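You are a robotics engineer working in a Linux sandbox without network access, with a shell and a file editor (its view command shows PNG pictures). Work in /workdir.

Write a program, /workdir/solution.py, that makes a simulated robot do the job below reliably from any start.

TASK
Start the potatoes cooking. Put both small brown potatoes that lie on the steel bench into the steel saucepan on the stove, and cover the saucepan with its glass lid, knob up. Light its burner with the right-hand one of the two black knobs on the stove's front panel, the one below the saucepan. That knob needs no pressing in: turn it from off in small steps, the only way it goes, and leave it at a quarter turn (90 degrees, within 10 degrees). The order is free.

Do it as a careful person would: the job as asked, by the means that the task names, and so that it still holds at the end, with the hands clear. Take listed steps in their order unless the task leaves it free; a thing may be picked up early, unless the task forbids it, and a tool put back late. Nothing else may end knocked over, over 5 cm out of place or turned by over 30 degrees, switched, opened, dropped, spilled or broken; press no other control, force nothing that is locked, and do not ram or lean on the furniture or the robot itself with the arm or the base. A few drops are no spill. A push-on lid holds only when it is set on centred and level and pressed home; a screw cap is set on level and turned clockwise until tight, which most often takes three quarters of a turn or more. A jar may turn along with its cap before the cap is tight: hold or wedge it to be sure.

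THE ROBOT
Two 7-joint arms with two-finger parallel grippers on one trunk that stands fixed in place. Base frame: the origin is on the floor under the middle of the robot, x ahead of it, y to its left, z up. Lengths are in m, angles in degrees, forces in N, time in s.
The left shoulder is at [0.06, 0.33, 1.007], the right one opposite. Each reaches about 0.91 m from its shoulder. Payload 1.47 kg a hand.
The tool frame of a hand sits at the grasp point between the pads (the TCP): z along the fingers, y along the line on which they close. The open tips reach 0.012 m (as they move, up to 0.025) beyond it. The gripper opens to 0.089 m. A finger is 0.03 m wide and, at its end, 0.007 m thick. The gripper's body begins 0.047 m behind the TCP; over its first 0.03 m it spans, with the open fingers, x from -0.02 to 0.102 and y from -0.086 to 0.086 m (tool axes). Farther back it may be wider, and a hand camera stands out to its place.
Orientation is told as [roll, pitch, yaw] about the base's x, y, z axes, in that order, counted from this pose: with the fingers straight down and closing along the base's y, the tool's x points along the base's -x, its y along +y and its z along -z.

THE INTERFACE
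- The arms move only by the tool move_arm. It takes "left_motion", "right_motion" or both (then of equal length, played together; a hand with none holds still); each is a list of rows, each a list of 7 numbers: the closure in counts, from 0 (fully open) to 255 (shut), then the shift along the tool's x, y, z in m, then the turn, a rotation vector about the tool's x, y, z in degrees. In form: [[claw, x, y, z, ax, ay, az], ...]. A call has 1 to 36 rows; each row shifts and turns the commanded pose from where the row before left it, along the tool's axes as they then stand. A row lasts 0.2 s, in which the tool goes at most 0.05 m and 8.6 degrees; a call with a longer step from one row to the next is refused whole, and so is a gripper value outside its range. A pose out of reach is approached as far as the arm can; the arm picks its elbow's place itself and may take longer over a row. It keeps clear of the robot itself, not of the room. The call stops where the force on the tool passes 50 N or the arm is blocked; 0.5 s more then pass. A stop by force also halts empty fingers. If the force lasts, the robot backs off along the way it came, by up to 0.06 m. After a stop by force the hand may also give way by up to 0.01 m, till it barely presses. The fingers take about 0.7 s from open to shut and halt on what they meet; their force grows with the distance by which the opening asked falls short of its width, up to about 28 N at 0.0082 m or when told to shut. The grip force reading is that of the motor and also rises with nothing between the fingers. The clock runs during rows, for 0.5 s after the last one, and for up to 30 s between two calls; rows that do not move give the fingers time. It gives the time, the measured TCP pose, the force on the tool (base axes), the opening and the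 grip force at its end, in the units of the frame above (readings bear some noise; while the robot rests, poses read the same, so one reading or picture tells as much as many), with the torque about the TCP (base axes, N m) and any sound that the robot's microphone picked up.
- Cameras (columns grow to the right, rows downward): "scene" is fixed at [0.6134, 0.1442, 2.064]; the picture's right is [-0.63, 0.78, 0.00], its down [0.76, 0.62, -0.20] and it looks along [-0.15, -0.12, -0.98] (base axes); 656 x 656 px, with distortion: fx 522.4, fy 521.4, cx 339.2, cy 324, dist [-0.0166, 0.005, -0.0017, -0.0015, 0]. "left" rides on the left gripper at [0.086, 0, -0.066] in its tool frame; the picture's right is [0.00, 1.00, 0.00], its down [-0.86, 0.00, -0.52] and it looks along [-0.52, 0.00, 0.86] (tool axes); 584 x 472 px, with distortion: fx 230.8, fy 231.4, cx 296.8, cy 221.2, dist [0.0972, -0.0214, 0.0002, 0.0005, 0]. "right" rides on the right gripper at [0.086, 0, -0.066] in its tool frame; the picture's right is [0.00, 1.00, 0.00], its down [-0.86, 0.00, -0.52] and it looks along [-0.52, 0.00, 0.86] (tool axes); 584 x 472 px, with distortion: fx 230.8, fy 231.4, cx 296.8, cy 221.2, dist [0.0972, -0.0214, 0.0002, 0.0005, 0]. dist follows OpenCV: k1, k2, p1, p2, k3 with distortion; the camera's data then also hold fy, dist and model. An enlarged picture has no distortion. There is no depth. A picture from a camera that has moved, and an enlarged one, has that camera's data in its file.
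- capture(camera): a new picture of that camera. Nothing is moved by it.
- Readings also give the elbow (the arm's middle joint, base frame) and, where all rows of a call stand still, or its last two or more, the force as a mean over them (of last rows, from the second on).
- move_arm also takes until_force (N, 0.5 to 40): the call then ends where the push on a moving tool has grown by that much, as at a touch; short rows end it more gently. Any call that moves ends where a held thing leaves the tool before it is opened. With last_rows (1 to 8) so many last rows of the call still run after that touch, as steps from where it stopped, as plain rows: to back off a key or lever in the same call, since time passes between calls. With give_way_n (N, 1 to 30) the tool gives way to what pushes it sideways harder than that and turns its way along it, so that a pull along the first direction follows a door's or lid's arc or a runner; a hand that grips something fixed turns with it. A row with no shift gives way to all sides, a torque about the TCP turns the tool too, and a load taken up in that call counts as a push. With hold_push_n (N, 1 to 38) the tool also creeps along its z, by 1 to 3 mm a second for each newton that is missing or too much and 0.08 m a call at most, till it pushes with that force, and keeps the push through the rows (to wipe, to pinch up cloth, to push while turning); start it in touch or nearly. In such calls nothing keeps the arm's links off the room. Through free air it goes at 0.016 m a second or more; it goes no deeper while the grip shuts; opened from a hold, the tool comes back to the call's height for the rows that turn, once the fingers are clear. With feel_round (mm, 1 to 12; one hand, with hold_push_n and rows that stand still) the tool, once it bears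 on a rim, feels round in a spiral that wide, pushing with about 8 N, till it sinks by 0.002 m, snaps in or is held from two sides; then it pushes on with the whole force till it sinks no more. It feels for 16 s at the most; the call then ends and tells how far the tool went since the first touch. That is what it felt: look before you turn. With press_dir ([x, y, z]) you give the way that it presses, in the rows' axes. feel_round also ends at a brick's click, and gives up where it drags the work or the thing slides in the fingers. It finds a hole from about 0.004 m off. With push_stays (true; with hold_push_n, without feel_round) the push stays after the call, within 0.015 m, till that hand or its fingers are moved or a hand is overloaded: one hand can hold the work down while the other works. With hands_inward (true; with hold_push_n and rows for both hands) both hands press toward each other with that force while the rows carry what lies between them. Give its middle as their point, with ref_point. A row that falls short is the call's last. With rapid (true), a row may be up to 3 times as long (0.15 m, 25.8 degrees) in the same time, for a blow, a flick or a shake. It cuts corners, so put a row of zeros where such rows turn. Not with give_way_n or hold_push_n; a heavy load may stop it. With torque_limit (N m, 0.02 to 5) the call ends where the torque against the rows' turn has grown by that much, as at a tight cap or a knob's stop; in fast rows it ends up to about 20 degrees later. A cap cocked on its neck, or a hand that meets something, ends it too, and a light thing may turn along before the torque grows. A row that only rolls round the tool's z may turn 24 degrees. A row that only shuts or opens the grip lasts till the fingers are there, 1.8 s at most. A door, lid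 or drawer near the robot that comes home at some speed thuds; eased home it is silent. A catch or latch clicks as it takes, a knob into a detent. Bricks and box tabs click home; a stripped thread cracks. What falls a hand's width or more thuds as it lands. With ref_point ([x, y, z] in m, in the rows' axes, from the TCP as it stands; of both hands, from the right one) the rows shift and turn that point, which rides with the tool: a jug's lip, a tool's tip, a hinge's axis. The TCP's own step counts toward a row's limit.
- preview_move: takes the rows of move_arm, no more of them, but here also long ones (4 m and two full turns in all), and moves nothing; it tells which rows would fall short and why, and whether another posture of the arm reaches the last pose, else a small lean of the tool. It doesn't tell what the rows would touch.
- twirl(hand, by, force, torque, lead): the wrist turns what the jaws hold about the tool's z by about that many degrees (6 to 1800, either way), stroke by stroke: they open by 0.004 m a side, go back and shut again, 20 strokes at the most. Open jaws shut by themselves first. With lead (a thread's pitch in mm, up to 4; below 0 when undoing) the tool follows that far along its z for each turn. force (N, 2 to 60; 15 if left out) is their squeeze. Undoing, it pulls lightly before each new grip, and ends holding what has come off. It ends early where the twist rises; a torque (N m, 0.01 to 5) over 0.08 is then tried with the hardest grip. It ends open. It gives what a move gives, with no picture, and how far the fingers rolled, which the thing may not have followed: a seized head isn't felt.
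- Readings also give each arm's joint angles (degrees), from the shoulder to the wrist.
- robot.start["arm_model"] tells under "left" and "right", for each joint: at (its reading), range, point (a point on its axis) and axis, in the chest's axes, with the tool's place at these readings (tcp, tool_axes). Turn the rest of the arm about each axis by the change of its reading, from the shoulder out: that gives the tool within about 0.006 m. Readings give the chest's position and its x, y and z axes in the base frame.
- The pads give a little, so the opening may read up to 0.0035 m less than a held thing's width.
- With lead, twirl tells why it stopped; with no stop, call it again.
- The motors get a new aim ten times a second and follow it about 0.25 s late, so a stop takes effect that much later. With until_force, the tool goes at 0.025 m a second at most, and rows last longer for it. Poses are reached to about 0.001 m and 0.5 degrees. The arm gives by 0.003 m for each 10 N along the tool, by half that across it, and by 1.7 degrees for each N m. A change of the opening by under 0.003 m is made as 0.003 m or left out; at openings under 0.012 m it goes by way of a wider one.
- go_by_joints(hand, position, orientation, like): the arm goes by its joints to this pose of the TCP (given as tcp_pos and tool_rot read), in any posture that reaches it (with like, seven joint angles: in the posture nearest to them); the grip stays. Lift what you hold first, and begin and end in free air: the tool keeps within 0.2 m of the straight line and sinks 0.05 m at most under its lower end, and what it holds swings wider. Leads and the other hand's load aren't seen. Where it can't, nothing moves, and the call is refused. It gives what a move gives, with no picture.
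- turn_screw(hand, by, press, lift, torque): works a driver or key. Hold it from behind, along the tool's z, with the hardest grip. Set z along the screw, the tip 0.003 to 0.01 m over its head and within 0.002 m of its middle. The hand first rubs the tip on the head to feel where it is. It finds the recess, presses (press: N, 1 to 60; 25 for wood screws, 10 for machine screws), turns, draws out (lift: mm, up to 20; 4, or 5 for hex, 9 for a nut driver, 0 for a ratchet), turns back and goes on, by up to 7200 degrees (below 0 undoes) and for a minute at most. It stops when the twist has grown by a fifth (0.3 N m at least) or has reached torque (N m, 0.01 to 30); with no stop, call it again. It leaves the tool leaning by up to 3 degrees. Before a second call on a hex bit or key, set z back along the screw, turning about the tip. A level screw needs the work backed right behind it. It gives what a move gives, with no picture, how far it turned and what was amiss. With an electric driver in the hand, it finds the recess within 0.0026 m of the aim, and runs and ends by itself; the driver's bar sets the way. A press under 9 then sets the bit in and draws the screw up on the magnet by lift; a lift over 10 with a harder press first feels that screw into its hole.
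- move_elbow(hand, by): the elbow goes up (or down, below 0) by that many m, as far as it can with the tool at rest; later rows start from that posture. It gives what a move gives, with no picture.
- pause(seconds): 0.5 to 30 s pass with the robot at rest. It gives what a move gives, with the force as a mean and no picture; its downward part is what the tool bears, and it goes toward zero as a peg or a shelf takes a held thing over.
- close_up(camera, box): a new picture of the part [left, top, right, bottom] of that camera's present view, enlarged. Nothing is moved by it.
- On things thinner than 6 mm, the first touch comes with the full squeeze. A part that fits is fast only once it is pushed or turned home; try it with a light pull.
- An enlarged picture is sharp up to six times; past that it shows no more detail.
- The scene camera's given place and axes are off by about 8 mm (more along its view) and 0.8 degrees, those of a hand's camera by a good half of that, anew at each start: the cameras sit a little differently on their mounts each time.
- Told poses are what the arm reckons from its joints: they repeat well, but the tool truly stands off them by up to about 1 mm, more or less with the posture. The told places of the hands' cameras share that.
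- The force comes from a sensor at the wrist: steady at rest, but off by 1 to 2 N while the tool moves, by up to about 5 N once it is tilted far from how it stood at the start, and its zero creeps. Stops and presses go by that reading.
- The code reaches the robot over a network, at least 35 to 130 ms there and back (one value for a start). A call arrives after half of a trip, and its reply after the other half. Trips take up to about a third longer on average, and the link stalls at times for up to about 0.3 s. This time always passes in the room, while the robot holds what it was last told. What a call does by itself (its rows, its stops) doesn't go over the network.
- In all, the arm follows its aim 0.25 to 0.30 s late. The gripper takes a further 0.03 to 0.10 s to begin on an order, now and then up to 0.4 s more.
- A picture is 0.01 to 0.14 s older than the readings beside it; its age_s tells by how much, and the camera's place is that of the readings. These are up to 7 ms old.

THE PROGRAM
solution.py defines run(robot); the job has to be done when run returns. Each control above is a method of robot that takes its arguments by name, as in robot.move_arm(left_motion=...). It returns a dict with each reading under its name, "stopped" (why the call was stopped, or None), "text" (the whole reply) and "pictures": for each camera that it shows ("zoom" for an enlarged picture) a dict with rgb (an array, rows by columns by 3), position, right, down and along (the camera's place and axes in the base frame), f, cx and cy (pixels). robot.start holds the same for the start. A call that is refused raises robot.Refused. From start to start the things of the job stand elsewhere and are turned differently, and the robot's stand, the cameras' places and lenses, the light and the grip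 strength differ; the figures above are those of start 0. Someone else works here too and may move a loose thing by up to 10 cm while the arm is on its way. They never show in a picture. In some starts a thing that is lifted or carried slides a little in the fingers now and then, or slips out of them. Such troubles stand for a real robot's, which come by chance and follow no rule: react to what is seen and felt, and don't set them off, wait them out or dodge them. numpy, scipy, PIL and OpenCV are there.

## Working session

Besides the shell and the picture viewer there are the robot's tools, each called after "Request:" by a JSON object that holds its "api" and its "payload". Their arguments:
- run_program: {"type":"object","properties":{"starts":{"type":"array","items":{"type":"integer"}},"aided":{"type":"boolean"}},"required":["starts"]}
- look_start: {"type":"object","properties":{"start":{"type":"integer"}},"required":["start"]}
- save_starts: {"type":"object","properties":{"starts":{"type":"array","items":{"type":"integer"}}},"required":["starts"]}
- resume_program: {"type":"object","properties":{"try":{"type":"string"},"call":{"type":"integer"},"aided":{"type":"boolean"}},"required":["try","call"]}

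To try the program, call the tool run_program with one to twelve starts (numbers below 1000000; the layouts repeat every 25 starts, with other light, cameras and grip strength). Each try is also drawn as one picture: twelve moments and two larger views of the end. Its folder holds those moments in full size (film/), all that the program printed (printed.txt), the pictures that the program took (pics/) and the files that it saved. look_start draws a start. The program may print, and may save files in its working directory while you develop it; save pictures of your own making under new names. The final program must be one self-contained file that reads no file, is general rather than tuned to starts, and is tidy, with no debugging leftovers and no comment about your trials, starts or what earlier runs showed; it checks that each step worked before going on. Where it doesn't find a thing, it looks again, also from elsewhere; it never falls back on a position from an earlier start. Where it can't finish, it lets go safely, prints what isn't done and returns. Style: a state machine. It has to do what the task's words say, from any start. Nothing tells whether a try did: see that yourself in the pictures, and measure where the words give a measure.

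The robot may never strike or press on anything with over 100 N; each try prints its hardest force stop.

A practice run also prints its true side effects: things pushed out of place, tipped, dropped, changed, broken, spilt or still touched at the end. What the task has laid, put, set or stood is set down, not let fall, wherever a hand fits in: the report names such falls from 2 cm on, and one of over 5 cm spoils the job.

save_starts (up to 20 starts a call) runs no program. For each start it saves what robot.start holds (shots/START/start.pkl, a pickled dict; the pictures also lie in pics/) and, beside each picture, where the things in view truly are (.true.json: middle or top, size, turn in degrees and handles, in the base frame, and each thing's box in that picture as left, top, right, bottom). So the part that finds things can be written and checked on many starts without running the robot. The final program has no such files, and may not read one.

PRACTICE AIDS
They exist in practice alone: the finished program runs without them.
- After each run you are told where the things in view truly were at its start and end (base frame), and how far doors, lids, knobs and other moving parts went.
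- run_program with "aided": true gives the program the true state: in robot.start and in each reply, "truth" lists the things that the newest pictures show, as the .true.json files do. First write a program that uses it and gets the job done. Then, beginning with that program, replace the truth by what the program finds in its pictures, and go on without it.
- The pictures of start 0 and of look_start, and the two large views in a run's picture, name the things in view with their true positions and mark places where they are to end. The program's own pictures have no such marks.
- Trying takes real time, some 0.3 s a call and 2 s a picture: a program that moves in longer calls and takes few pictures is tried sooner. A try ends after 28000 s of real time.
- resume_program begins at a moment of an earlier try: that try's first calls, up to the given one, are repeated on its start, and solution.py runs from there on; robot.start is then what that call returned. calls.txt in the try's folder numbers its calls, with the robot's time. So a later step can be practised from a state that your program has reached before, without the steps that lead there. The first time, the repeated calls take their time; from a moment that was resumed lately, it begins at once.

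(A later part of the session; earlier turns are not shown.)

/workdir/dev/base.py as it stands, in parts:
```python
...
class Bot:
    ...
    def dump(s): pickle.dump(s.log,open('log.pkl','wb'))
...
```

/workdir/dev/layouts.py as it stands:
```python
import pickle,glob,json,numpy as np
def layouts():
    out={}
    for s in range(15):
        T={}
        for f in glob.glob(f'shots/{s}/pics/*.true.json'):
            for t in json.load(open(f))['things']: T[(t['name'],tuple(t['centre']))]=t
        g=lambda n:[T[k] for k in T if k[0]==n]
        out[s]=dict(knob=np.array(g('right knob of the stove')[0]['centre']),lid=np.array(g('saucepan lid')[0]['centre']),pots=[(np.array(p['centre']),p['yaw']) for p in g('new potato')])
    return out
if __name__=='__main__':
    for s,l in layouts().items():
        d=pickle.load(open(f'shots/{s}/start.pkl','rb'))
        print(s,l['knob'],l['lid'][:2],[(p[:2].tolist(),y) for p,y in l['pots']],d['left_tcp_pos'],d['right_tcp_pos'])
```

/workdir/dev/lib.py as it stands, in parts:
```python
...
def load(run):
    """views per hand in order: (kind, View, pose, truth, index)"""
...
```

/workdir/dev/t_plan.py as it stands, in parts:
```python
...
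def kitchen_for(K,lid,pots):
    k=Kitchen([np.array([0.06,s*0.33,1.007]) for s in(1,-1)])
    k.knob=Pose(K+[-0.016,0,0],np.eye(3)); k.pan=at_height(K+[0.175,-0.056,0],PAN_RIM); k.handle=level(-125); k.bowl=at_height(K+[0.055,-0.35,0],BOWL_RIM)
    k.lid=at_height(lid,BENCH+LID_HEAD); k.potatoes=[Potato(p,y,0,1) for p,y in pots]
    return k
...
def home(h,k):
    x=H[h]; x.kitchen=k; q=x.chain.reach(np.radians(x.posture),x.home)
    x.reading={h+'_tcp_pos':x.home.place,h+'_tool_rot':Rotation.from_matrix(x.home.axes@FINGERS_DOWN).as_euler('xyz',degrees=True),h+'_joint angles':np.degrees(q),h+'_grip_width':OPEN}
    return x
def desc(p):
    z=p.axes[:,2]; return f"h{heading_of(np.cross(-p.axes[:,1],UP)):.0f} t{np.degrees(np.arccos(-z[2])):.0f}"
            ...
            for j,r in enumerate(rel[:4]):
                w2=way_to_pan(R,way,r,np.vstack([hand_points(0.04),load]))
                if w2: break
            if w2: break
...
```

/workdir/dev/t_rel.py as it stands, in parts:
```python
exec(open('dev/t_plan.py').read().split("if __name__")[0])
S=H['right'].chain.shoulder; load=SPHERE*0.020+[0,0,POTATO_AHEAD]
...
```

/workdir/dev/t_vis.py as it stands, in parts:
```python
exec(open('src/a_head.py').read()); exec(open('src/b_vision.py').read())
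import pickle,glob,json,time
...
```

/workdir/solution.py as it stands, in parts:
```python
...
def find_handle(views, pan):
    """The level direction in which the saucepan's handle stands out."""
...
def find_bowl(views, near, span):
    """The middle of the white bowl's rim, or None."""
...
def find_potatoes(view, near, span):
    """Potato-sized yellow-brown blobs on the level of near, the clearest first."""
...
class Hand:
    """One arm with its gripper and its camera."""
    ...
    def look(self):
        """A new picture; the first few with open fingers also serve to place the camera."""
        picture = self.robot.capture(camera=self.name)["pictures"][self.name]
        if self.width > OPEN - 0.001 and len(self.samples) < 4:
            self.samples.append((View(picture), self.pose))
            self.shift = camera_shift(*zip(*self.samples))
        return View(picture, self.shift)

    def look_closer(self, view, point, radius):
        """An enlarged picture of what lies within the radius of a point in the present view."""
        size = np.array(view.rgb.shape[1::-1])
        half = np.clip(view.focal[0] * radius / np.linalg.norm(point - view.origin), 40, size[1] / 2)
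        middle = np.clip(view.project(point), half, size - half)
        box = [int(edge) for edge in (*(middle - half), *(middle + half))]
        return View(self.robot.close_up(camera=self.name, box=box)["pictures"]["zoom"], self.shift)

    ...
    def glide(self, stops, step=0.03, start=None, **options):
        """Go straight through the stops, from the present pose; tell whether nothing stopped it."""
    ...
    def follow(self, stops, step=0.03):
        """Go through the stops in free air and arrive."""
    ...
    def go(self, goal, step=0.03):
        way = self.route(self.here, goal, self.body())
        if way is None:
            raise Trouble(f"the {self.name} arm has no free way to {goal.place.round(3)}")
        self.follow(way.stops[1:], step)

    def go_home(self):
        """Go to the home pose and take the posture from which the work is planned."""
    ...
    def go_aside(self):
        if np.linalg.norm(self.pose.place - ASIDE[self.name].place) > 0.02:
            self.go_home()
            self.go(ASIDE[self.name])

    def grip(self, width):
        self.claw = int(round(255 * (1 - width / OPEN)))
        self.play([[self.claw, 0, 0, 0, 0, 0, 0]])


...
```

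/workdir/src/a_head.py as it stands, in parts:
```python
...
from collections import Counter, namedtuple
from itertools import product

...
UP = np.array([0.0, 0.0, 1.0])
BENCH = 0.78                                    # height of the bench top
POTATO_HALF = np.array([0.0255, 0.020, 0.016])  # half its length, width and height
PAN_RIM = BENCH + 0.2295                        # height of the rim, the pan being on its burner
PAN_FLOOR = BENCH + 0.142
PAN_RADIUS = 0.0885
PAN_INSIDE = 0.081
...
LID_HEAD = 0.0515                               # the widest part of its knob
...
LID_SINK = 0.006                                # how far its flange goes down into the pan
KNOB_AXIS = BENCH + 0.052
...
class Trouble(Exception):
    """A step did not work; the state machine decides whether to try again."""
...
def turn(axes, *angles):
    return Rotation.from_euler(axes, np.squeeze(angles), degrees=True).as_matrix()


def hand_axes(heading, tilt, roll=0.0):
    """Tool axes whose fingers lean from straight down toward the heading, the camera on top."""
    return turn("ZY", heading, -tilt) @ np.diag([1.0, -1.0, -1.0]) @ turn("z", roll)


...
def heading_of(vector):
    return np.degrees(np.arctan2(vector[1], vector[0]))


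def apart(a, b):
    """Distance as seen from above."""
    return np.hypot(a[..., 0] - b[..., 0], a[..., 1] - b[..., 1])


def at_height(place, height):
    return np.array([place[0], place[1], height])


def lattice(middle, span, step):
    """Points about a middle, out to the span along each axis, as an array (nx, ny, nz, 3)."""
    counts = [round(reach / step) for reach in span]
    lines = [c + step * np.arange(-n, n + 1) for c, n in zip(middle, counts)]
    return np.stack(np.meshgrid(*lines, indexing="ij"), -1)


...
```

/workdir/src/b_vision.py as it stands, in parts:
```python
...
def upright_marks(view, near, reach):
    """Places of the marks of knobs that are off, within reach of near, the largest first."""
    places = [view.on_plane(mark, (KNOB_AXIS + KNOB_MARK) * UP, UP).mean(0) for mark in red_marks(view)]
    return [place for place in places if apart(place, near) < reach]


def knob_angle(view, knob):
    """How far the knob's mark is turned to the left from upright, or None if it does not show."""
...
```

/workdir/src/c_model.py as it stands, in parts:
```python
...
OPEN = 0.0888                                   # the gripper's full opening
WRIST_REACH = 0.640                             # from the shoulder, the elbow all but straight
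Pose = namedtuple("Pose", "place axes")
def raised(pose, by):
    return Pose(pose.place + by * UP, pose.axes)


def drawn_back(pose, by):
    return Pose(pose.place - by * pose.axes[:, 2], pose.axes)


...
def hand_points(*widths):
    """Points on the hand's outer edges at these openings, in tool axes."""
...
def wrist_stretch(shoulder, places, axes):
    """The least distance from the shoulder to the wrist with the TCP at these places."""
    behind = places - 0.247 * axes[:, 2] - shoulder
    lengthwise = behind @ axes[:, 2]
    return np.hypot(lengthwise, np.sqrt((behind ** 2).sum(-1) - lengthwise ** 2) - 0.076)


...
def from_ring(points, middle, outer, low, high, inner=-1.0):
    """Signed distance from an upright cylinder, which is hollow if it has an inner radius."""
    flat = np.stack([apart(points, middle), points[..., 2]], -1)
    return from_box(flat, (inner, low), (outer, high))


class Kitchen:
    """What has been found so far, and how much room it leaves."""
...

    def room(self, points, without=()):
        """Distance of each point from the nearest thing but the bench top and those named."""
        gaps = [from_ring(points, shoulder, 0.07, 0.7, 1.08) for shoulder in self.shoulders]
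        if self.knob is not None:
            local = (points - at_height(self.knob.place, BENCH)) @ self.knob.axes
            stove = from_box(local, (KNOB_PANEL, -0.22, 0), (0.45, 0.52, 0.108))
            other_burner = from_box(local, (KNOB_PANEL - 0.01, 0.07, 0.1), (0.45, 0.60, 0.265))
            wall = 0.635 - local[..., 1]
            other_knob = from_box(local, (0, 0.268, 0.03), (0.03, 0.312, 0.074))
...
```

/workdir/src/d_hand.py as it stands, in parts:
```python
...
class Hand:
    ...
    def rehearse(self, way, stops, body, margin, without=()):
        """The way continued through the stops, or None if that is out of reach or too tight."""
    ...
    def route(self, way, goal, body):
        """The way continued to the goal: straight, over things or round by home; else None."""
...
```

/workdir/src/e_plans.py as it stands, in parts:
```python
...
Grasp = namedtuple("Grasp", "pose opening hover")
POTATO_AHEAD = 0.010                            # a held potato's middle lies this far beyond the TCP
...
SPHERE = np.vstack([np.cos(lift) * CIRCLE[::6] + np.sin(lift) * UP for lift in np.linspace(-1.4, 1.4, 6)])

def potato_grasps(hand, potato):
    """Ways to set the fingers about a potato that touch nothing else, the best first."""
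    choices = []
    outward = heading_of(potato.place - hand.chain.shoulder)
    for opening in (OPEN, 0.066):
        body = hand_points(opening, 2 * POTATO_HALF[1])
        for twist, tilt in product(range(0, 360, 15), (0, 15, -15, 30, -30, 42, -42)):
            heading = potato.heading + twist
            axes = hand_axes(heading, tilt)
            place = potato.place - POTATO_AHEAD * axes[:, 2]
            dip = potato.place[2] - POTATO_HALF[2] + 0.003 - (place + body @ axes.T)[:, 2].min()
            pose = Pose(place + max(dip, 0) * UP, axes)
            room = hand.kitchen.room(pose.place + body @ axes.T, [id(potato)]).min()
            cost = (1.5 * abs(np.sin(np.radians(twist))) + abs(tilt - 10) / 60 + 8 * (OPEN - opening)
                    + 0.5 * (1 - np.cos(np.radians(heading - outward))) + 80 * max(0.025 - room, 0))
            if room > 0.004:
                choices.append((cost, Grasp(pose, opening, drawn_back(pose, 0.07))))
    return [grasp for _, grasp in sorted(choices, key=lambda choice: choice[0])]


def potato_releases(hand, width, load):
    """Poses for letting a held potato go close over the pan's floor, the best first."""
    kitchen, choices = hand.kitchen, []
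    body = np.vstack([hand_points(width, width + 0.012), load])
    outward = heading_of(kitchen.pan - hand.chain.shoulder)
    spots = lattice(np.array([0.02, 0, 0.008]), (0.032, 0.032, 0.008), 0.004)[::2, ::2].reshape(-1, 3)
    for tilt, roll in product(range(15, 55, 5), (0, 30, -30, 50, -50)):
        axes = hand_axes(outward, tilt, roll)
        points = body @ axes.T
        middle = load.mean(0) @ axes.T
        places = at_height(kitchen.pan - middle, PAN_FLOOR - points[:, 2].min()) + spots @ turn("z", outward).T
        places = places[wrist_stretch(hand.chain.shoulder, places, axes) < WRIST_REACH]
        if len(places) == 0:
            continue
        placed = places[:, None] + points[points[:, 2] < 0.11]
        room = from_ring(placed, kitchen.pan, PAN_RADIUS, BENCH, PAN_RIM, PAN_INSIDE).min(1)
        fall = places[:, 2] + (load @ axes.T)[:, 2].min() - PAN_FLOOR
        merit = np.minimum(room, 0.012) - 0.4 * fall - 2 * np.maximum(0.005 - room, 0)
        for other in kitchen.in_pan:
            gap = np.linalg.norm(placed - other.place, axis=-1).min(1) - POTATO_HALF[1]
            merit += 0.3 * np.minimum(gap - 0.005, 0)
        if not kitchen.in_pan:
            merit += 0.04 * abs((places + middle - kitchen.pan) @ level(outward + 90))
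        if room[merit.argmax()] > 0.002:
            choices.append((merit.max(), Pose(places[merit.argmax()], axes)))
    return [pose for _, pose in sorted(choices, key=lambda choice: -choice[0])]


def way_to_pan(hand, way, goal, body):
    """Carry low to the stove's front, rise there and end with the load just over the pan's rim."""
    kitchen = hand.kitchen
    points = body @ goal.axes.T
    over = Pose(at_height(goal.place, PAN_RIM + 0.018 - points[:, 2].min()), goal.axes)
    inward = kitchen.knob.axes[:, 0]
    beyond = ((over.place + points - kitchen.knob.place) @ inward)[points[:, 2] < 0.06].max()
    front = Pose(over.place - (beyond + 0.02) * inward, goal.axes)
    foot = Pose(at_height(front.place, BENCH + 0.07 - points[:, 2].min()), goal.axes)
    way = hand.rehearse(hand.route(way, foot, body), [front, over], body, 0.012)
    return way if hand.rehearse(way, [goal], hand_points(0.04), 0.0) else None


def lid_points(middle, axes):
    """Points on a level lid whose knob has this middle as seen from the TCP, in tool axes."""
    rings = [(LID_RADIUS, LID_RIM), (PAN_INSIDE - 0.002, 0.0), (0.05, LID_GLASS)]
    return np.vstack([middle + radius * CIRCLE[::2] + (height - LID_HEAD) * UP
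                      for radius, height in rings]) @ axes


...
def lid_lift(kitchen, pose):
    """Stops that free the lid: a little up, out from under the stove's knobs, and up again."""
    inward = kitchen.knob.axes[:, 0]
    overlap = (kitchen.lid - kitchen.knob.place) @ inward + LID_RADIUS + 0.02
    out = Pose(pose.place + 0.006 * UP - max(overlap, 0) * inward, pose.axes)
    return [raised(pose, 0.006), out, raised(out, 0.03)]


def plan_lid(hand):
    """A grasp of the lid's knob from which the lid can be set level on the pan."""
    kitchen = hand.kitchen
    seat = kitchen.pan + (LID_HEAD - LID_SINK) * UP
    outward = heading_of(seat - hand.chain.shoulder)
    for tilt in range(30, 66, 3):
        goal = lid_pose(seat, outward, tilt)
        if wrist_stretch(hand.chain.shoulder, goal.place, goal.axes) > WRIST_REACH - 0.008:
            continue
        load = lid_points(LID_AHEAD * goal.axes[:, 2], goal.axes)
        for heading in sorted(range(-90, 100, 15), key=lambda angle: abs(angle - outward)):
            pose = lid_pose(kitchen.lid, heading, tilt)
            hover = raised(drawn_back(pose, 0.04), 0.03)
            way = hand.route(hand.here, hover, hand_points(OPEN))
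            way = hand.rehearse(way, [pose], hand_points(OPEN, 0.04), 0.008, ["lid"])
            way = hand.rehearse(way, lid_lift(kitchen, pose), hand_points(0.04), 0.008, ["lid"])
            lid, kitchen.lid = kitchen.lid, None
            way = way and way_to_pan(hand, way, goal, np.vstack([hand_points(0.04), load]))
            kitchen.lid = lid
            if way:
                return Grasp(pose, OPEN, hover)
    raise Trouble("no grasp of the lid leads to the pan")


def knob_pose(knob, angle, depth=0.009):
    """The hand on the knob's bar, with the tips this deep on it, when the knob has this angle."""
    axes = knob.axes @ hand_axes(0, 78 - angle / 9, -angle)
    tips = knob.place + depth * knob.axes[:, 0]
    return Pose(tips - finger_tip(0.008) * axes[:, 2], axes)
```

```bash
cd /workdir; python3 - <<'E'
s=open('src/e_plans.py').read()
a=s.index('def potato_releases'); b=s.index('def lid_points')
s=s[:a]+'''def potato_releases(hand, width, load):
    """Poses for letting a held potato go close over the pan's floor, the best first."""
    kitchen, choices = hand.kitchen, []
    body = np.vstack([hand_points(width, width + 0.010), load])
    outward = heading_of(kitchen.pan - hand.chain.shoulder)
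    pan_axes = turn("z", outward)
    spots = lattice(np.array([0.024, 0, 0.008]), (0.016, 0.024, 0.008), 0.004)[:, ::2].reshape(-1, 3)
    place_for_next = at_height(kitchen.pan + pan_axes @ (0.028, -0.024, 0), PAN_FLOOR + POTATO_HALF[2])
    others = [potato.place for potato in kitchen.in_pan] or [place_for_next]
    for swing, tilt, roll in product((-20, 0, 20), range(20, 50, 5), (-55, -30, 0, 30, 55)):
        axes = hand_axes(outward + swing, tilt, roll)
        points, held = body @ axes.T, load @ axes.T
        places = at_height(kitchen.pan - held.mean(0), PAN_FLOOR - points[:, 2].min()) + spots @ pan_axes.T
        places = places[wrist_stretch(hand.chain.shoulder, places, axes) < WRIST_REACH]
        if len(places) == 0:
            continue
        placed = places[:, None] + points[points[:, 2] < 0.10]
        room = from_ring(placed, kitchen.pan, PAN_RADIUS, BENCH, PAN_RIM, PAN_INSIDE).min(1)
        fall = places[:, 2] + held[:, 2].min() - PAN_FLOOR
        merit = (np.minimum(room, 0.010) - 2 * np.maximum(0.005 - room, 0)
                 - 0.2 * fall - 0.5 * np.maximum(fall - 0.012, 0))
        for other in others:
            merit += 0.5 * np.minimum(np.linalg.norm(placed - other, axis=-1).min(1) - POTATO_HALF[0], 0)
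        if room[merit.argmax()] > 0.002:
            choices.append((merit.max(), Pose(places[merit.argmax()], axes)))
    return [pose for _, pose in sorted(choices, key=lambda choice: -choice[0])]


def over_rim(goal, body, slant=0.0):
    """The goal raised till all is over the pan's rim; slant 1 draws back along the fingers."""
    rise = PAN_RIM + 0.015 - (goal.place + body @ goal.axes.T)[:, 2].min()
    back = (1 - slant) * UP + slant * goal.axes[:, 2] / goal.axes[2, 2]
    return Pose(goal.place + rise * back, goal.axes)


def way_to_pan(hand, way, goal, body, slant=0.0):
    """Carry low to the stove's front, rise there and stop over the pan, from where the goal is free."""
    knob, over = hand.kitchen.knob, over_rim(goal, body, slant)
    points = body @ goal.axes.T
    beyond = ((over.place + points - knob.place) @ knob.axes[:, 0])[points[:, 2] < 0.06].max()
    front = Pose(over.place - (beyond + 0.02) * knob.axes[:, 0], goal.axes)
    foot = Pose(at_height(front.place, BENCH + 0.04 - points[:, 2].min()), goal.axes)
    way = hand.rehearse(hand.route(way, foot, body), [front, over], body, 0.010)
    return way if hand.rehearse(way, [goal], hand_points(0.04), 0.001) else None


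'''+s[b:]
open('src/e_plans.py','w').write(s)
s=open('dev/t_plan.py').read()
s=s.replace("np.vstack([hand_points(0.04),load]))\n                if w2","np.vstack([hand_points(0.04),load]),0.6)\n                if w2").replace('rel[:4]','rel[:6]').replace("0.052","0.05").replace('0.021','0.020')
open('dev/t_plan.py','w').write(s)
E
python3 dev/t_plan.py
```

```text
 0 K[0.625 0.05 ] | g0 h53 t15 o0.09 n7 r2 h73 t35 c[22. 19.] fall15 room6 1.1/2.5s | g0 h-76 t15 o0.09 n7 r2 h-20 t40 c[43. -8.] fall13 room3 1.1/1.4s | lid h-30 t39 0.5s
 1 K[ 0.575 -0.05 ] | g0 h44 t15 o0.09 n7 r1 h90 t25 c[18. 23.] fall6 room10 2.3/1.0s | g0 h53 t15 o0.09 n7 r0 h-54 t25 c[ 34. -14.] fall6 room9 2.1/1.0s | lid h-45 t39 1.1s
 2 K[0.525 0.   ] | g0 h75 t15 o0.09 n7 r0 h96 t20 c[16. 24.] fall4 room12 2.3/1.2s | g1 h-42 t0 o0.09 n7 r0 h-49 t25 c[ 35. -11.] fall6 room9 2.6/1.7s | lid h-30 t30 0.6s
 3 K[0.575 0.   ] | g0 h38 t15 o0.09 n7 r0 h95 t20 c[16. 24.] fall4 room12 2.4/1.2s | g0 h-56 t15 o0.09 n7 r0 h-51 t25 c[ 35. -12.] fall6 room9 2.4/1.2s | lid h-45 t33 1.8s
 4 K[ 0.625 -0.05 ] FAIL | g0 h7 t15 o0.09 n7 r0 h88 t30 c[22. 23.] fall9 room12 1.7/0.8s | lid h15 t54 2.7s
 5 K[0.575 0.05 ] | g0 h-48 t15 o0.09 n7 r0 h97 t25 c[15. 25.] fall6 room10 2.1/0.9s | g0 h-56 t15 o0.07 n7 r0 h-47 t25 c[ 36. -10.] fall6 room9 1.8/1.0s | lid h-30 t30 0.5s
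 6 K[0.625 0.   ] | g0 h17 t30 o0.09 n7 r0 h91 t30 c[17. 23.] fall9 room9 1.3/0.8s | g0 h-25 t30 o0.09 n7 r0 h-49 t35 c[ 38. -11.] fall11 room6 1.1/0.6s | lid h-60 t45 1.8s
 7 K[0.525 0.05 ] | g0 h9 t15 o0.09 n7 r0 h100 t20 c[14. 25.] fall4 room12 2.0/0.8s | g0 h51 t15 o0.07 n9 r0 h-45 t25 c[36. -9.] fall6 room9 2.1/1.1s | lid h-30 t30 0.5s
 8 K[0.575 0.   ] | g0 h-83 t15 o0.09 n7 r0 h95 t20 c[16. 24.] fall4 room12 2.1/0.8s | g1 h-35 t0 o0.09 n7 r0 h-51 t25 c[ 35. -12.] fall6 room9 2.3/1.4s | lid h-30 t33 0.7s
 9 K[0.525 0.   ] | g1 h66 t0 o0.09 n7 r0 h96 t20 c[16. 24.] fall4 room12 2.4/2.0s | g1 h-2 t0 o0.09 n9 r0 h-49 t25 c[ 35. -11.] fall6 room9 2.5/1.8s | lid h-45 t30 1.3s
10 K[ 0.625 -0.05 ] | g0 h61 t15 o0.09 n7 r1 h62 t35 c[30. 26.] fall11 room8 2.0/1.5s | g0 h-51 t15 o0.09 n7 r0 h-54 t30 c[ 34. -15.] fall9 room8 2.0/1.2s | lid h30 t54 5.0s
11 K[ 0.575 -0.05 ] | g0 h-58 t15 o0.09 n7 r0 h91 t20 c[18. 23.] fall4 room12 2.8/1.3s | g0 h42 t15 o0.09 n7 r0 h-54 t25 c[ 34. -14.] fall6 room9 2.2/1.4s | lid h-45 t39 1.6s
12 K[0.575 0.05 ] | g0 h19 t15 o0.09 n7 r0 h97 t25 c[15. 25.] fall6 room10 2.0/1.0s | g1 h0 t0 o0.09 n7 r0 h-47 t25 c[ 36. -10.] fall6 room9 2.1/1.7s | lid h-30 t30 0.5s
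13 K[0.575 0.   ] | g0 h65 t15 o0.09 n7 r2 h-52 t20 c[ 9. 21.] fall12 room10 2.4/1.6s | g0 h-50 t15 o0.09 n7 r0 h-51 t25 c[ 35. -12.] fall6 room9 2.2/0.7s | lid h-30 t33 0.5s
14 K[0.525 0.05 ] | g0 h98 t15 o0.09 n9 r2 h-46 t20 c[ 7. 22.] fall12 room10 1.9/1.2s | g0 h40 t15 o0.09 n9 r0 h-45 t25 c[36. -9.] fall6 room9 2.1/0.9s | lid h-30 t30 0.5s
```

```bash
cd /workdir; python3 - <<'E'
s=open('src/e_plans.py').read()
a=s.index('def potato_grasps'); b=s.index('def potato_releases')
s=s[:a]+'''def potato_points(ahead=POTATO_AHEAD):
    return POTATO_HALF[1] * SPHERE + (0, 0, ahead)


def potato_grasps(hand, potato):
    """Ways to set the fingers about a potato that touch nothing else, the best first."""
    choices = []
    outward = heading_of(potato.place - hand.chain.shoulder)
    twists, tilts = np.array(list(product(range(0, 360, 10), (-40, -20, 0, 15, 30, 40, 50, 60)))).T
    axes = np.array([hand_axes(potato.heading + twist, tilt) for twist, tilt in zip(twists, tilts)])
    across = 2 * np.hypot(POTATO_HALF[0] * np.sin(np.radians(twists)), POTATO_HALF[1] * np.cos(np.radians(twists)))
    awkward = (1.5 * abs(np.sin(np.radians(twists))) + abs(tilts - 10) / 50
               + 0.5 * (1 - np.cos(np.radians(potato.heading + twists - outward))))
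    for opening, ahead in product((OPEN, 0.066, 0.054), (POTATO_AHEAD, 0.016, 0.023)):
        points = hand_points(opening, 2 * POTATO_HALF[1]) @ axes.transpose(0, 2, 1)
        places = potato.place - ahead * axes[:, :, 2]
        lowest = potato.place[2] - POTATO_HALF[2] + 0.003 - points[..., 2].min(1)
        places[:, 2] = np.maximum(places[:, 2], lowest)
        room = hand.kitchen.room(places[:, None] + points, [id(potato)]).min(1)
        costs = (awkward + 12 * (OPEN - opening) + 150 * (ahead - POTATO_AHEAD)
                 + 60 * np.maximum(0.025 - room, 0) + 400 * np.maximum(0.007 - room, 0))
        for index in np.flatnonzero((room > 0.002) & (opening > across + 0.011)):
            pose = Pose(places[index], axes[index])
            choices.append((costs[index], Grasp(pose, opening, drawn_back(pose, 0.06))))
    return [grasp for _, grasp in sorted(choices, key=lambda choice: choice[0])]


def potato_lift(pose):
    return [raised(pose, 0.003), drawn_back(raised(pose, 0.003), 0.035)]


'''+s[b:]
a=s.index('def lid_points')
s=s[:a]+'''def plan_release(hand, way, releases, body):
    """The first of the releases to which a way leads on from this one, and that way; else None."""
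    for goal in releases[:8]:
        onward = way_to_pan(hand, way, goal, body, slant=0.6)
        if onward:
            return goal, onward
    return None


def plan_potato(hand, potato):
    """A grasp of the potato from which it can be carried into the pan."""
    releases = potato_releases(hand, 0.04, potato_points())
    carrying = np.vstack([hand_points(0.04), potato_points()])
    for grasp in potato_grasps(hand, potato)[:60]:
        body = hand_points(grasp.opening)
        way = hand.route(hand.here, grasp.hover, body)
        way = hand.rehearse(way, [grasp.pose], body, 0.001, [id(potato)])
        with hand.kitchen.lacking(potato):
            way = hand.rehearse(way, potato_lift(grasp.pose), hand_points(0.04), 0.001)
            if way and plan_release(hand, way, releases, carrying):
                return grasp
    raise Trouble("no grasp of the potato leads to the pan")


'''+s[a:]
s=s.replace('''            way = hand.rehearse(way, lid_lift(kitchen, pose), hand_points(0.04), 0.008, ["lid"])
            lid, kitchen.lid = kitchen.lid, None
            way = way and way_to_pan(hand, way, goal, np.vstack([hand_points(0.04), load]))
            kitchen.lid = lid
            if way:
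                return Grasp(pose, OPEN, hover)
''','''            way = hand.rehearse(way, lid_lift(kitchen, pose), hand_points(0.04), 0.008, ["lid"])
            with kitchen.lacking(kitchen.lid):
                if way and way_to_pan(hand, way, goal, np.vstack([hand_points(0.04), load])):
                    return Grasp(pose, OPEN, hover)
''')
open('src/e_plans.py','w').write(s)
s=open('src/c_model.py').read()
s=s.replace('''    def room(self, points''','''    def remove(self, thing):
        self.potatoes = [potato for potato in self.potatoes if potato is not thing]
        self.lid = None if self.lid is thing else self.lid

    @contextmanager
    def lacking(self, thing):
        """Plan for a while as if this potato or the lid had been picked up."""
        kept = self.potatoes, self.lid
        self.remove(thing)
        yield
        self.potatoes, self.lid = kept

    def room(self, points''')
open('src/c_model.py','w').write(s)
s=open('src/a_head.py').read()
s=s.replace("from itertools","from contextlib import contextmanager\nfrom itertools")
open('src/a_head.py','w').write(s)
E
cat > src/f_job.py <<'E'
# ---------------------------------------------------------------- the state machine

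STOVE_VIEWS = [Pose(np.array(place), hand_axes(heading, 62)) for place, heading in
               [((0.50, -0.10, 1.17), 10), ((0.52, -0.26, 1.20), 35), ((0.50, 0.02, 1.20), -5)]]
KNOB_VIEWS = [((-0.34, 0.10), 10), ((-0.36, 0.16), 0), ((-0.31, 0.04), 20)]
BENCH_VIEWS = {
    "right": [Pose(np.array(place), hand_axes(heading, 35)) for place, heading in
              [((0.38, -0.36, 1.12), 0), ((0.38, 0.05, 1.12), 20), ((0.55, -0.48, 1.14), -10)]],
    "left": [Pose(np.array(place), hand_axes(heading, 35)) for place, heading in
             [((0.36, 0.40, 1.12), 0), ((0.38, 0.05, 1.12), -20), ((0.40, -0.12, 1.14), -40)]]}
BENCH_MIDDLE = np.array([0.47, -0.03, BENCH])
BENCH_SPAN = (0.29, 0.63)


class Job:
    """Each state is a method that does one step, checks it and names the next state."""

    def __init__(self, robot):
        self.kitchen = Kitchen([])
        self.left, self.right = (Hand(robot, name, self.kitchen) for name in ("left", "right"))
        self.kitchen.shoulders = [self.left.chain.shoulder, self.right.chain.shoulder]
        self.visits = Counter()
        self.target = self.grasp = None
        self.open_steps = ["potatoes into the saucepan", "lid onto the saucepan", "knob to a quarter turn"]

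    def pan_view(self, pan):
        return Pose(pan + (-0.09, -0.04, 0.11), hand_axes(20, 50))

    # the kitchen

    def find_pan(self):
        left, right, kitchen = self.left, self.right, self.kitchen
        if self.visits["find_pan"] == 1:
            left.go_home()
            self.see_lid(left.look(), BENCH_MIDDLE, BENCH_SPAN)
        left.go_aside()
        right.go_home()
        views = [right.look()]
        right.go(STOVE_VIEWS[(self.visits["find_pan"] - 1) % len(STOVE_VIEWS)])
        views.append(right.look())
        pan, _ = find_pan(views, (0.72, -0.05), (0.2, 0.3))
        right.go(self.pan_view(pan))
        pan, clarity = find_pan([right.look()], pan, (0.03, 0.03))
        if clarity < 0.3:
            raise Trouble("the saucepan does not show")
        kitchen.pan, kitchen.handle = pan, find_handle(views, pan)
        kitchen.bowl = find_bowl(views, pan + (-0.1, -0.3, 0), (0.2, 0.2))
        return "find_knobs"

    def find_knobs(self):
        hand, pan = self.right, self.kitchen.pan
        offset, heading = KNOB_VIEWS[(self.visits["find_knobs"] - 1) % len(KNOB_VIEWS)]
        hand.go_home()
        hand.go(Pose(at_height(pan[:2] + offset, BENCH + 0.17), hand_axes(heading, 62)))
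        view = hand.look()
        marks = []
        for rough in upright_marks(view, pan + (-0.2, 0.2, 0), 0.3)[:4]:
            marks += upright_marks(hand.look_closer(view, rough, 0.05), rough, 0.015)[:1]
        pairs = [(a, b) for a, b in product(marks, marks)
                 if 0.2 < b[1] - a[1] < 0.4 and abs(b[0] - a[0]) < 0.06 and abs(a[1] - pan[1]) < 0.12]
        if not pairs:
            raise Trouble("the stove's two knobs do not show")
        right, left = pairs[0]
        self.kitchen.knob = Pose(at_height(right, KNOB_AXIS), turn("z", heading_of(left - right) - 90))
        return "find_potato"

    # the potatoes

    def see_potatoes(self, view, near, span):
        """The potatoes that a view shows on the free part of the bench."""
        seen = find_potatoes(view, at_height(near, BENCH + POTATO_HALF[2]), span)
        known = [id(potato) for potato in self.kitchen.potatoes]
        return [potato for potato in seen
                if potato.contrast > 0.3 and self.kitchen.room(potato.place, known + ["lid", "knob"]) > 0]

    def find_potato(self):
        hand, kitchen = self.right, self.kitchen
        wanted = 2 - len(kitchen.in_pan)
        hand.grip(OPEN)
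        hand.go_home()
        found = []
        for pose in [hand.home] + BENCH_VIEWS["right"]:
            hand.go(pose)
            found += [potato for potato in self.see_potatoes(hand.look(), BENCH_MIDDLE, BENCH_SPAN)
                      if all(apart(potato.place, other.place) > 0.03 for other in found)]
            if len(found) >= wanted:
                break
        if not found:
            raise Trouble("no potato shows on the bench")
        kitchen.potatoes = found
        self.target = found[0]
        hand.go_home()
        return "approach_potato"

    def follow_potato(self, span):
        """Look for the chosen potato again and note where it is now; tell how far that is off."""
        old, kitchen = self.target, self.kitchen
        others = [potato for potato in kitchen.potatoes if potato is not old]
        seen = self.see_potatoes(self.right.look(), old.place, (span, span))
        seen = [potato for potato in seen if all(apart(potato.place, other.place) > 0.02 for other in others)]
        if not seen:
            raise Trouble("the potato is no longer there")
        self.target = min(seen, key=lambda potato: apart(potato.place, old.place))
        kitchen.potatoes = others + [self.target]
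        return self.target.place - old.place

    def approach_potato(self):
        hand = self.right
        grasp = plan_potato(hand, self.target)
        hand.grip(grasp.opening)
        hand.go(grasp.hover)
        shift = self.follow_potato(0.16)
        pose = Pose(grasp.pose.place + shift, grasp.pose.axes)
        body = hand_points(grasp.opening)
        room = [self.kitchen.room(at.place + body @ at.axes.T, [id(self.target)]).min() for at in (grasp.pose, pose)]
        if np.linalg.norm(shift) > 0.012 or room[1] < min(room[0] - 0.001, 0.007):
            return "approach_potato"
        self.grasp = Grasp(pose, grasp.opening, drawn_back(pose, 0.06))
        return "take_potato"

    def take_potato(self):
        hand, grasp = self.right, self.grasp
        hand.follow([grasp.hover, drawn_back(grasp.pose, 0.045)])
        hand.glide([grasp.pose], 0.005, until_force=5)
        if np.linalg.norm(hand.pose.place - grasp.pose.place) > 0.006:
            raise Trouble("the fingers met something on the way to the potato")
        if np.linalg.norm(self.follow_potato(0.08)) > 0.007:
            hand.follow([grasp.hover])
            return "approach_potato"
        hand.grip(0)
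        if not 0.025 < hand.width < 0.056:
            raise Trouble("the fingers did not get the potato")
        hand.load = POTATO_HALF[1] * SPHERE + (self.target.place - hand.pose.place) @ hand.pose.axes * (1, 0, 1)
        self.kitchen.remove(self.target)
        hand.follow(potato_lift(hand.aim), 0.01)
        return "place_potato"

    def place_potato(self):
        hand, kitchen = self.right, self.kitchen
        plan = plan_release(hand, hand.here, potato_releases(hand, hand.width, hand.load), hand.body())
        if plan is None:
            raise Trouble("no way leads the potato into the pan")
        goal, way = plan
        hand.follow(way.stops[1:])
        hand.look()
        over = hand.aim
        hand.glide([goal], 0.005, until_force=4)
        hand.grip(hand.width + 0.010)
        hand.load = hand.load[:0]
        hand.follow([over], 0.015)
        return "count_potatoes"

    def count_potatoes(self):
        hand, kitchen = self.right, self.kitchen
        hand.go(self.pan_view(kitchen.pan))
        hand.grip(OPEN)
        view = hand.look()
        floor = at_height(kitchen.pan, PAN_FLOOR + POTATO_HALF[2])
        seen = find_potatoes(hand.look_closer(view, floor, 0.14), floor, (0.11, 0.11))
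        kitchen.in_pan = [potato for potato in seen if apart(potato.place, floor) < PAN_INSIDE]
        print("IN PAN", [(p.place - floor, p.area, p.contrast) for p in seen])
        if len(kitchen.in_pan) < 2 and self.visits["count_potatoes"] < 2:
            return "find_potato"
        kitchen.potatoes = []
        return "find_lid"

    # the lid

    def see_lid(self, view, near, span):
        """Note where a view shows the lid on the bench; tell whether it does."""
        place, clarity = find_lid([view], at_height(near, BENCH + LID_HEAD), span)
        print("LID", place, clarity)
        if clarity > 0.28:
            self.kitchen.lid = place
        return clarity > 0.28

    def find_lid(self):
        hand = self.left
        self.right.go_aside()
        hand.grip(OPEN)
        hand.go_home()
        for pose in [hand.home] + BENCH_VIEWS["left"]:
            hand.go(pose)
            if self.see_lid(hand.look(), BENCH_MIDDLE, BENCH_SPAN):
                hand.go_home()
                return "approach_lid"
        raise Trouble("the lid does not show on the bench")

    def approach_lid(self):
        hand, kitchen = self.left, self.kitchen
        grasp, planned = plan_lid(hand), kitchen.lid
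        hand.go(grasp.hover)
        if not self.see_lid(hand.look(), planned, (0.14, 0.14)):
            raise Trouble("the lid is no longer there")
        shift = kitchen.lid - planned
        if np.linalg.norm(shift) > 0.012:
            return "approach_lid"
        self.grasp = Grasp(*(Pose(at.place + shift, at.axes) if at is not OPEN else at for at in grasp))
        return "take_lid"

    def take_lid(self):
        hand, kitchen, grasp = self.left, self.kitchen, self.grasp
        planned = kitchen.lid
        hand.follow([grasp.hover])
        hand.glide([grasp.pose], 0.005, until_force=5)
        if np.linalg.norm(hand.pose.place - grasp.pose.place) > 0.004:
            raise Trouble("the fingers met something on the way to the lid's knob")
        if not self.see_lid(hand.look(), planned, (0.06, 0.06)) or apart(kitchen.lid, planned) > 0.006:
            raise Trouble("the lid's knob is not between the fingers")
        hand.grip(0)
        if not 0.030 < hand.width < 0.046:
            raise Trouble("the fingers did not get the lid's knob")
        pose, stops = hand.pose, lid_lift(kitchen, hand.aim)
        middle = pose.axes @ ((kitchen.lid - pose.place) @ pose.axes * (1, 0, 1))
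        hand.load = lid_points(middle, pose.axes)
        self.held = middle @ pose.axes
        kitchen.lid = None
        hand.follow(stops, 0.01)
        hand.look()
        return "place_lid"

    def place_lid(self):
        hand, kitchen = self.left, self.kitchen
        seat = kitchen.pan + (LID_HEAD - LID_SINK) * UP
        axes = hand.aim.axes
        axes = turn("z", heading_of(seat - hand.chain.shoulder) - heading_of(axes[:, 2])) @ axes
        goal = Pose(seat - axes @ self.held, axes)
        way = way_to_pan(hand, hand.here, goal, hand.body())
        if way is None:
            raise Trouble("no way leads the lid to the pan")
        hand.follow(way.stops[1:])
        hand.look()
        hand.glide([raised(goal, -0.006)], 0.002, until_force=4)
        hand.look()
        hand.grip(OPEN)
        hand.load = hand.load[:0]
        hand.follow([raised(drawn_back(hand.aim, 0.04), 0.02)], 0.015)
        return "check_lid"

    def check_lid(self):
        hand, kitchen = self.left, self.kitchen
        seat = kitchen.pan + (LID_HEAD - LID_SINK) * UP
        place, clarity = find_lid([hand.look()], seat, (0.05, 0.05))
        print("SEAT", place - seat, clarity)
        kitchen.lid = place
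        hand.go_aside()
        return "turn_knob"

    # the knob

    def read_knob(self):
        hand, knob = self.right, self.kitchen.knob
        hand.go(raised(drawn_back(knob_pose(knob, 0), 0.05), 0.015))
        hand.grip(OPEN)
        zoom = hand.look_closer(hand.look(), knob.place, 0.035)
        return zoom, knob_angle(zoom, knob)

    def turn_knob(self):
        hand, kitchen = self.right, self.kitchen
        hand.go_home()
        zoom, angle = self.read_knob()
        print("ANGLE", angle)
        mark = upright_marks(zoom, kitchen.knob.place, 0.012)[0]
        knob = kitchen.knob = Pose(at_height(mark, KNOB_AXIS), kitchen.knob.axes)
        hand.grip(0.024)
        hand.follow([drawn_back(knob_pose(knob, 0), 0.025)])
        hand.glide([knob_pose(knob, 0)], 0.005, until_force=5)
        hand.grip(0)
        for angle in range(10, 91, 10):
            hand.glide([knob_pose(knob, angle)])
        hand.grip(0.022)
        hand.follow([drawn_back(hand.aim, 0.04)], 0.01)
        print("ANGLE", self.read_knob()[1])
        hand.go_home()
        return None


def run(robot):
    job, state = Job(robot), "find_pan"
    while state:
        job.visits[state] += 1
        if job.visits[state] > 6:
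            return
        print(state, end=" ")
        state = getattr(job, state)()
E
cat > dev/wrap.py <<'E'

# ---- dev wrapper
import pickle as _pk
np.set_printoptions(precision=4, suppress=True, linewidth=200)
_inner=run
class _Spy:
    def __init__(s,r):
        s._r=r; s.start=r.start; s.Refused=r.Refused; s.log=[('start',{},r.start)]; s.txt=[]
    def __getattr__(s,n):
        f=getattr(s._r,n)
        def g(**kw):
            import sys
            fr=sys._getframe(1); names=[]
            while fr: names.append(fr.f_code.co_name); fr=fr.f_back
            st=names[names.index('run')-1]
            rep=f(**kw); s.log.append((n,kw,rep))
            if n in('move_arm','go_by_joints'):
                h=kw.get('hand') or ('left' if 'left_motion' in kw else 'right')
                s.txt.append(f"[{len(s.log)-1}] {st} {n[:2]} {h[0]} t{rep['time_s']} p{rep[h+'_tcp_pos']} r{rep[h+'_tool_rot']} q{np.round(rep[h+'_joint angles']).astype(int).tolist()} F{rep[h+'_force']} T{rep[h+'_torque']} w{rep[h+'_grip_width']} ".replace(', ',' ')+(('STOP '+rep['stopped']) if rep['stopped'] else '')+' '.join(l for l in rep['text'].split('\n') if 'sound' in l.lower() or 'heard' in l.lower()))
            else: s.txt.append(f"[{len(s.log)-1}] {st} {n}")
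            return rep
        return g
def run(robot):
    spy=_Spy(robot)
    try: _inner(spy)
    finally: _pk.dump(spy.log,open('log.pkl','wb')); open('trace.txt','w').write('\n'.join(spy.txt)+'\n')
E
cat > build.sh <<'E'
cd /workdir; cat src/*.py > solution.py; [ "$1" = final ] || cat dev/wrap.py >> solution.py; python3 -m py_compile solution.py
E
sh build.sh
python3 - <<'E'
s=open('/workdir/dev/t_plan.py').read().split("if __name__")[0]
s+='''if __name__=='__main__':
  for s,l in layouts().items():
    if len(sys.argv)>1 and str(s) not in sys.argv: continue
    k=kitchen_for(l['knob'],l['lid'],l['pots']); R=home('right',k); out=f"{s:2d} K{l['knob'][:2]}"
    for pot in list(k.potatoes):
        t0=time.time()
        try: g=plan_potato(R,pot)
        except Trouble: out+=' FAIL'; continue
        out+=f" | {desc(g.pose)} tw{(heading_of(np.cross(-g.pose.axes[:,1],UP))-pot.heading+90)%180-90:.0f} o{g.opening:.3f} held{((pot.place-g.pose.place)@g.pose.axes*1000).round()} room{k.room(g.pose.place+hand_points(g.opening,0.04)@g.pose.axes.T,[id(pot)]).min()*1000:.0f} {time.time()-t0:.1f}s"
    print(out)
'''
open('/workdir/dev/t_plan.py','w').write(s)
E
python3 dev/t_plan.py 0 4 5 6 9
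```

```text
 0 K[0.625 0.05 ] | h53 t15 tw0 o0.089 held[-1. -0. 14.] room149 4.8s | h-76 t15 tw0 o0.089 held[-1. -0. 14.] room139 4.2s
 4 K[ 0.625 -0.05 ] | h-14 t30 tw20 o0.089 held[-1.  0. 18.] room5 4.7s | h7 t15 tw0 o0.089 held[-1.  0. 14.] room131 4.6s
 5 K[0.575 0.05 ] | h-48 t15 tw0 o0.089 held[-1.  0. 14.] room35 4.1s | h-41 t15 tw30 o0.089 held[-1. -0. 14.] room29 4.0s
 6 K[0.625 0.   ] | h17 t30 tw0 o0.089 held[-4.  0. 16.] room50 3.6s | h-25 t30 tw30 o0.089 held[-4.  0. 16.] room28 4.1s
 9 K[0.525 0.   ] | h66 t0 tw0 o0.089 held[ 0.  0. 11.] room181 6.0s | h-2 t0 tw0 o0.089 held[ 0.  0. 11.] room112 6.3s
```

Request:
{"api": "run_program", "payload": {"starts": [3], "aided": true}}

```text
start 3: the program ran to its end; ended at 196 s after 116 calls; force stops 0; side effects: none; picture: runs/007_start3/film.png
truly, at the start (base frame, m): new potato middle [0.424, -0.046, 0.796], turned -142.0 degrees; saucepan middle [0.702, -0.124, 0.967], turned -125.0 degrees; new potato middle [0.48, -0.381, 0.796], turned 124.0 degrees; saucepan lid middle [0.44, 0.254, 0.809], turned -100.0 degrees; right knob of the stove middle [0.575, 0.0, 0.832], turned to 0.0 degrees (shut 0.0, open 160.0)
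truly, at the end (base frame, m): new potato middle [0.772, -0.023, 0.946], turned -71.0 degrees; saucepan middle [0.702, -0.124, 0.967], turned -125.0 degrees; new potato middle [0.767, -0.075, 0.943], turned -131.0 degrees; saucepan lid middle [0.754, -0.055, 1.037], turned -89.0 degrees; right knob of the stove middle [0.575, 0.0, 0.832], turned to 89.5 degrees (shut 0.0, open 160.0); wooden wok spatula middle [0.696, 0.239, 0.998], turned -106.0 degrees; right pan support middle [0.75, -0.056, 0.898], turned -90.0 degrees; left knob of the stove middle [0.575, 0.29, 0.832], turned to 0.0 degrees (shut 0.0, open 160.0); chip of garlic middle [0.602, -0.329, 0.797], turned 166.0 degrees; piece of spring onion middle [0.613, -0.33, 0.793], turned 148.0 degrees; wok middle [0.75, 0.35, 0.969], turned -90.0 degrees; piece of spring onion middle [0.615, -0.339, 0.797], turned 53.0 degrees; chip of garlic middle [0.599, -0.349, 0.794], turned -61.0 degrees; white bowl with a dark rim middle [0.63, -0.35, 0.81], turned -90.0 degrees; piece of spring onion middle [0.633, -0.322, 0.792], turned 40.0 degrees; sliver of ginger middle [0.712, 0.264, 0.93], turned -64.0 degrees
truly, parts that move: right knob of the stove turns from 0 (shut) to 160 (open) degrees: 0 at the start, 0 to 89.5 on the way, 89.5 at the end; left knob of the stove turns from 0 (shut) to 160 (open) degrees: 0 at the start, 0 to 0 on the way, 0 at the end
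find_pan LID [0.443  0.253  0.8315] 0.72982967
find_knobs find_potato approach_potato take_potato place_potato count_potatoes IN PAN [(array([ 0.024,  0.031, -0.   ]), np.float64(0.0011195553408814608), np.float32(0.55968326)), (array([ 0.065 ,  0.0944, -0.    ]), np.float64(0.0013449603052127594), np.float32(0.24552923)), (array([ 0.0936,  0.0631, -0.    ]), np.float64(0.001297523180351725), np.float32(0.24552923))]
find_potato approach_potato take_potato place_potato count_potatoes IN PAN [(array([ 0.0295,  0.0367, -0.    ]), np.float64(0.0011905100386572507), np.float32(0.59163725)), (array([ 0.0219, -0.0187, -0.    ]), np.float64(0.0010844293176506912), np.float32(0.5422846)), (array([ 0.0578,  0.0974, -0.    ]), np.float64(0.001273139788685947), np.float32(0.38082677)), (array([ 0.0902,  0.0747, -0.    ]), np.float64(0.001200148627165533), np.float32(0.38082677))]
find_lid LID [0.4425 0.2555 0.8315] 0.7388036
approach_lid LID [0.441  0.253  0.8315] 0.9146756
take_lid LID [0.4405 0.253  0.8315] 0.84873384
place_lid check_lid SEAT [0.0025 0.     0.    ] 0.71436876
turn_knob ANGLE -0.12511029002213733
ANGLE 89.68047846391106
```

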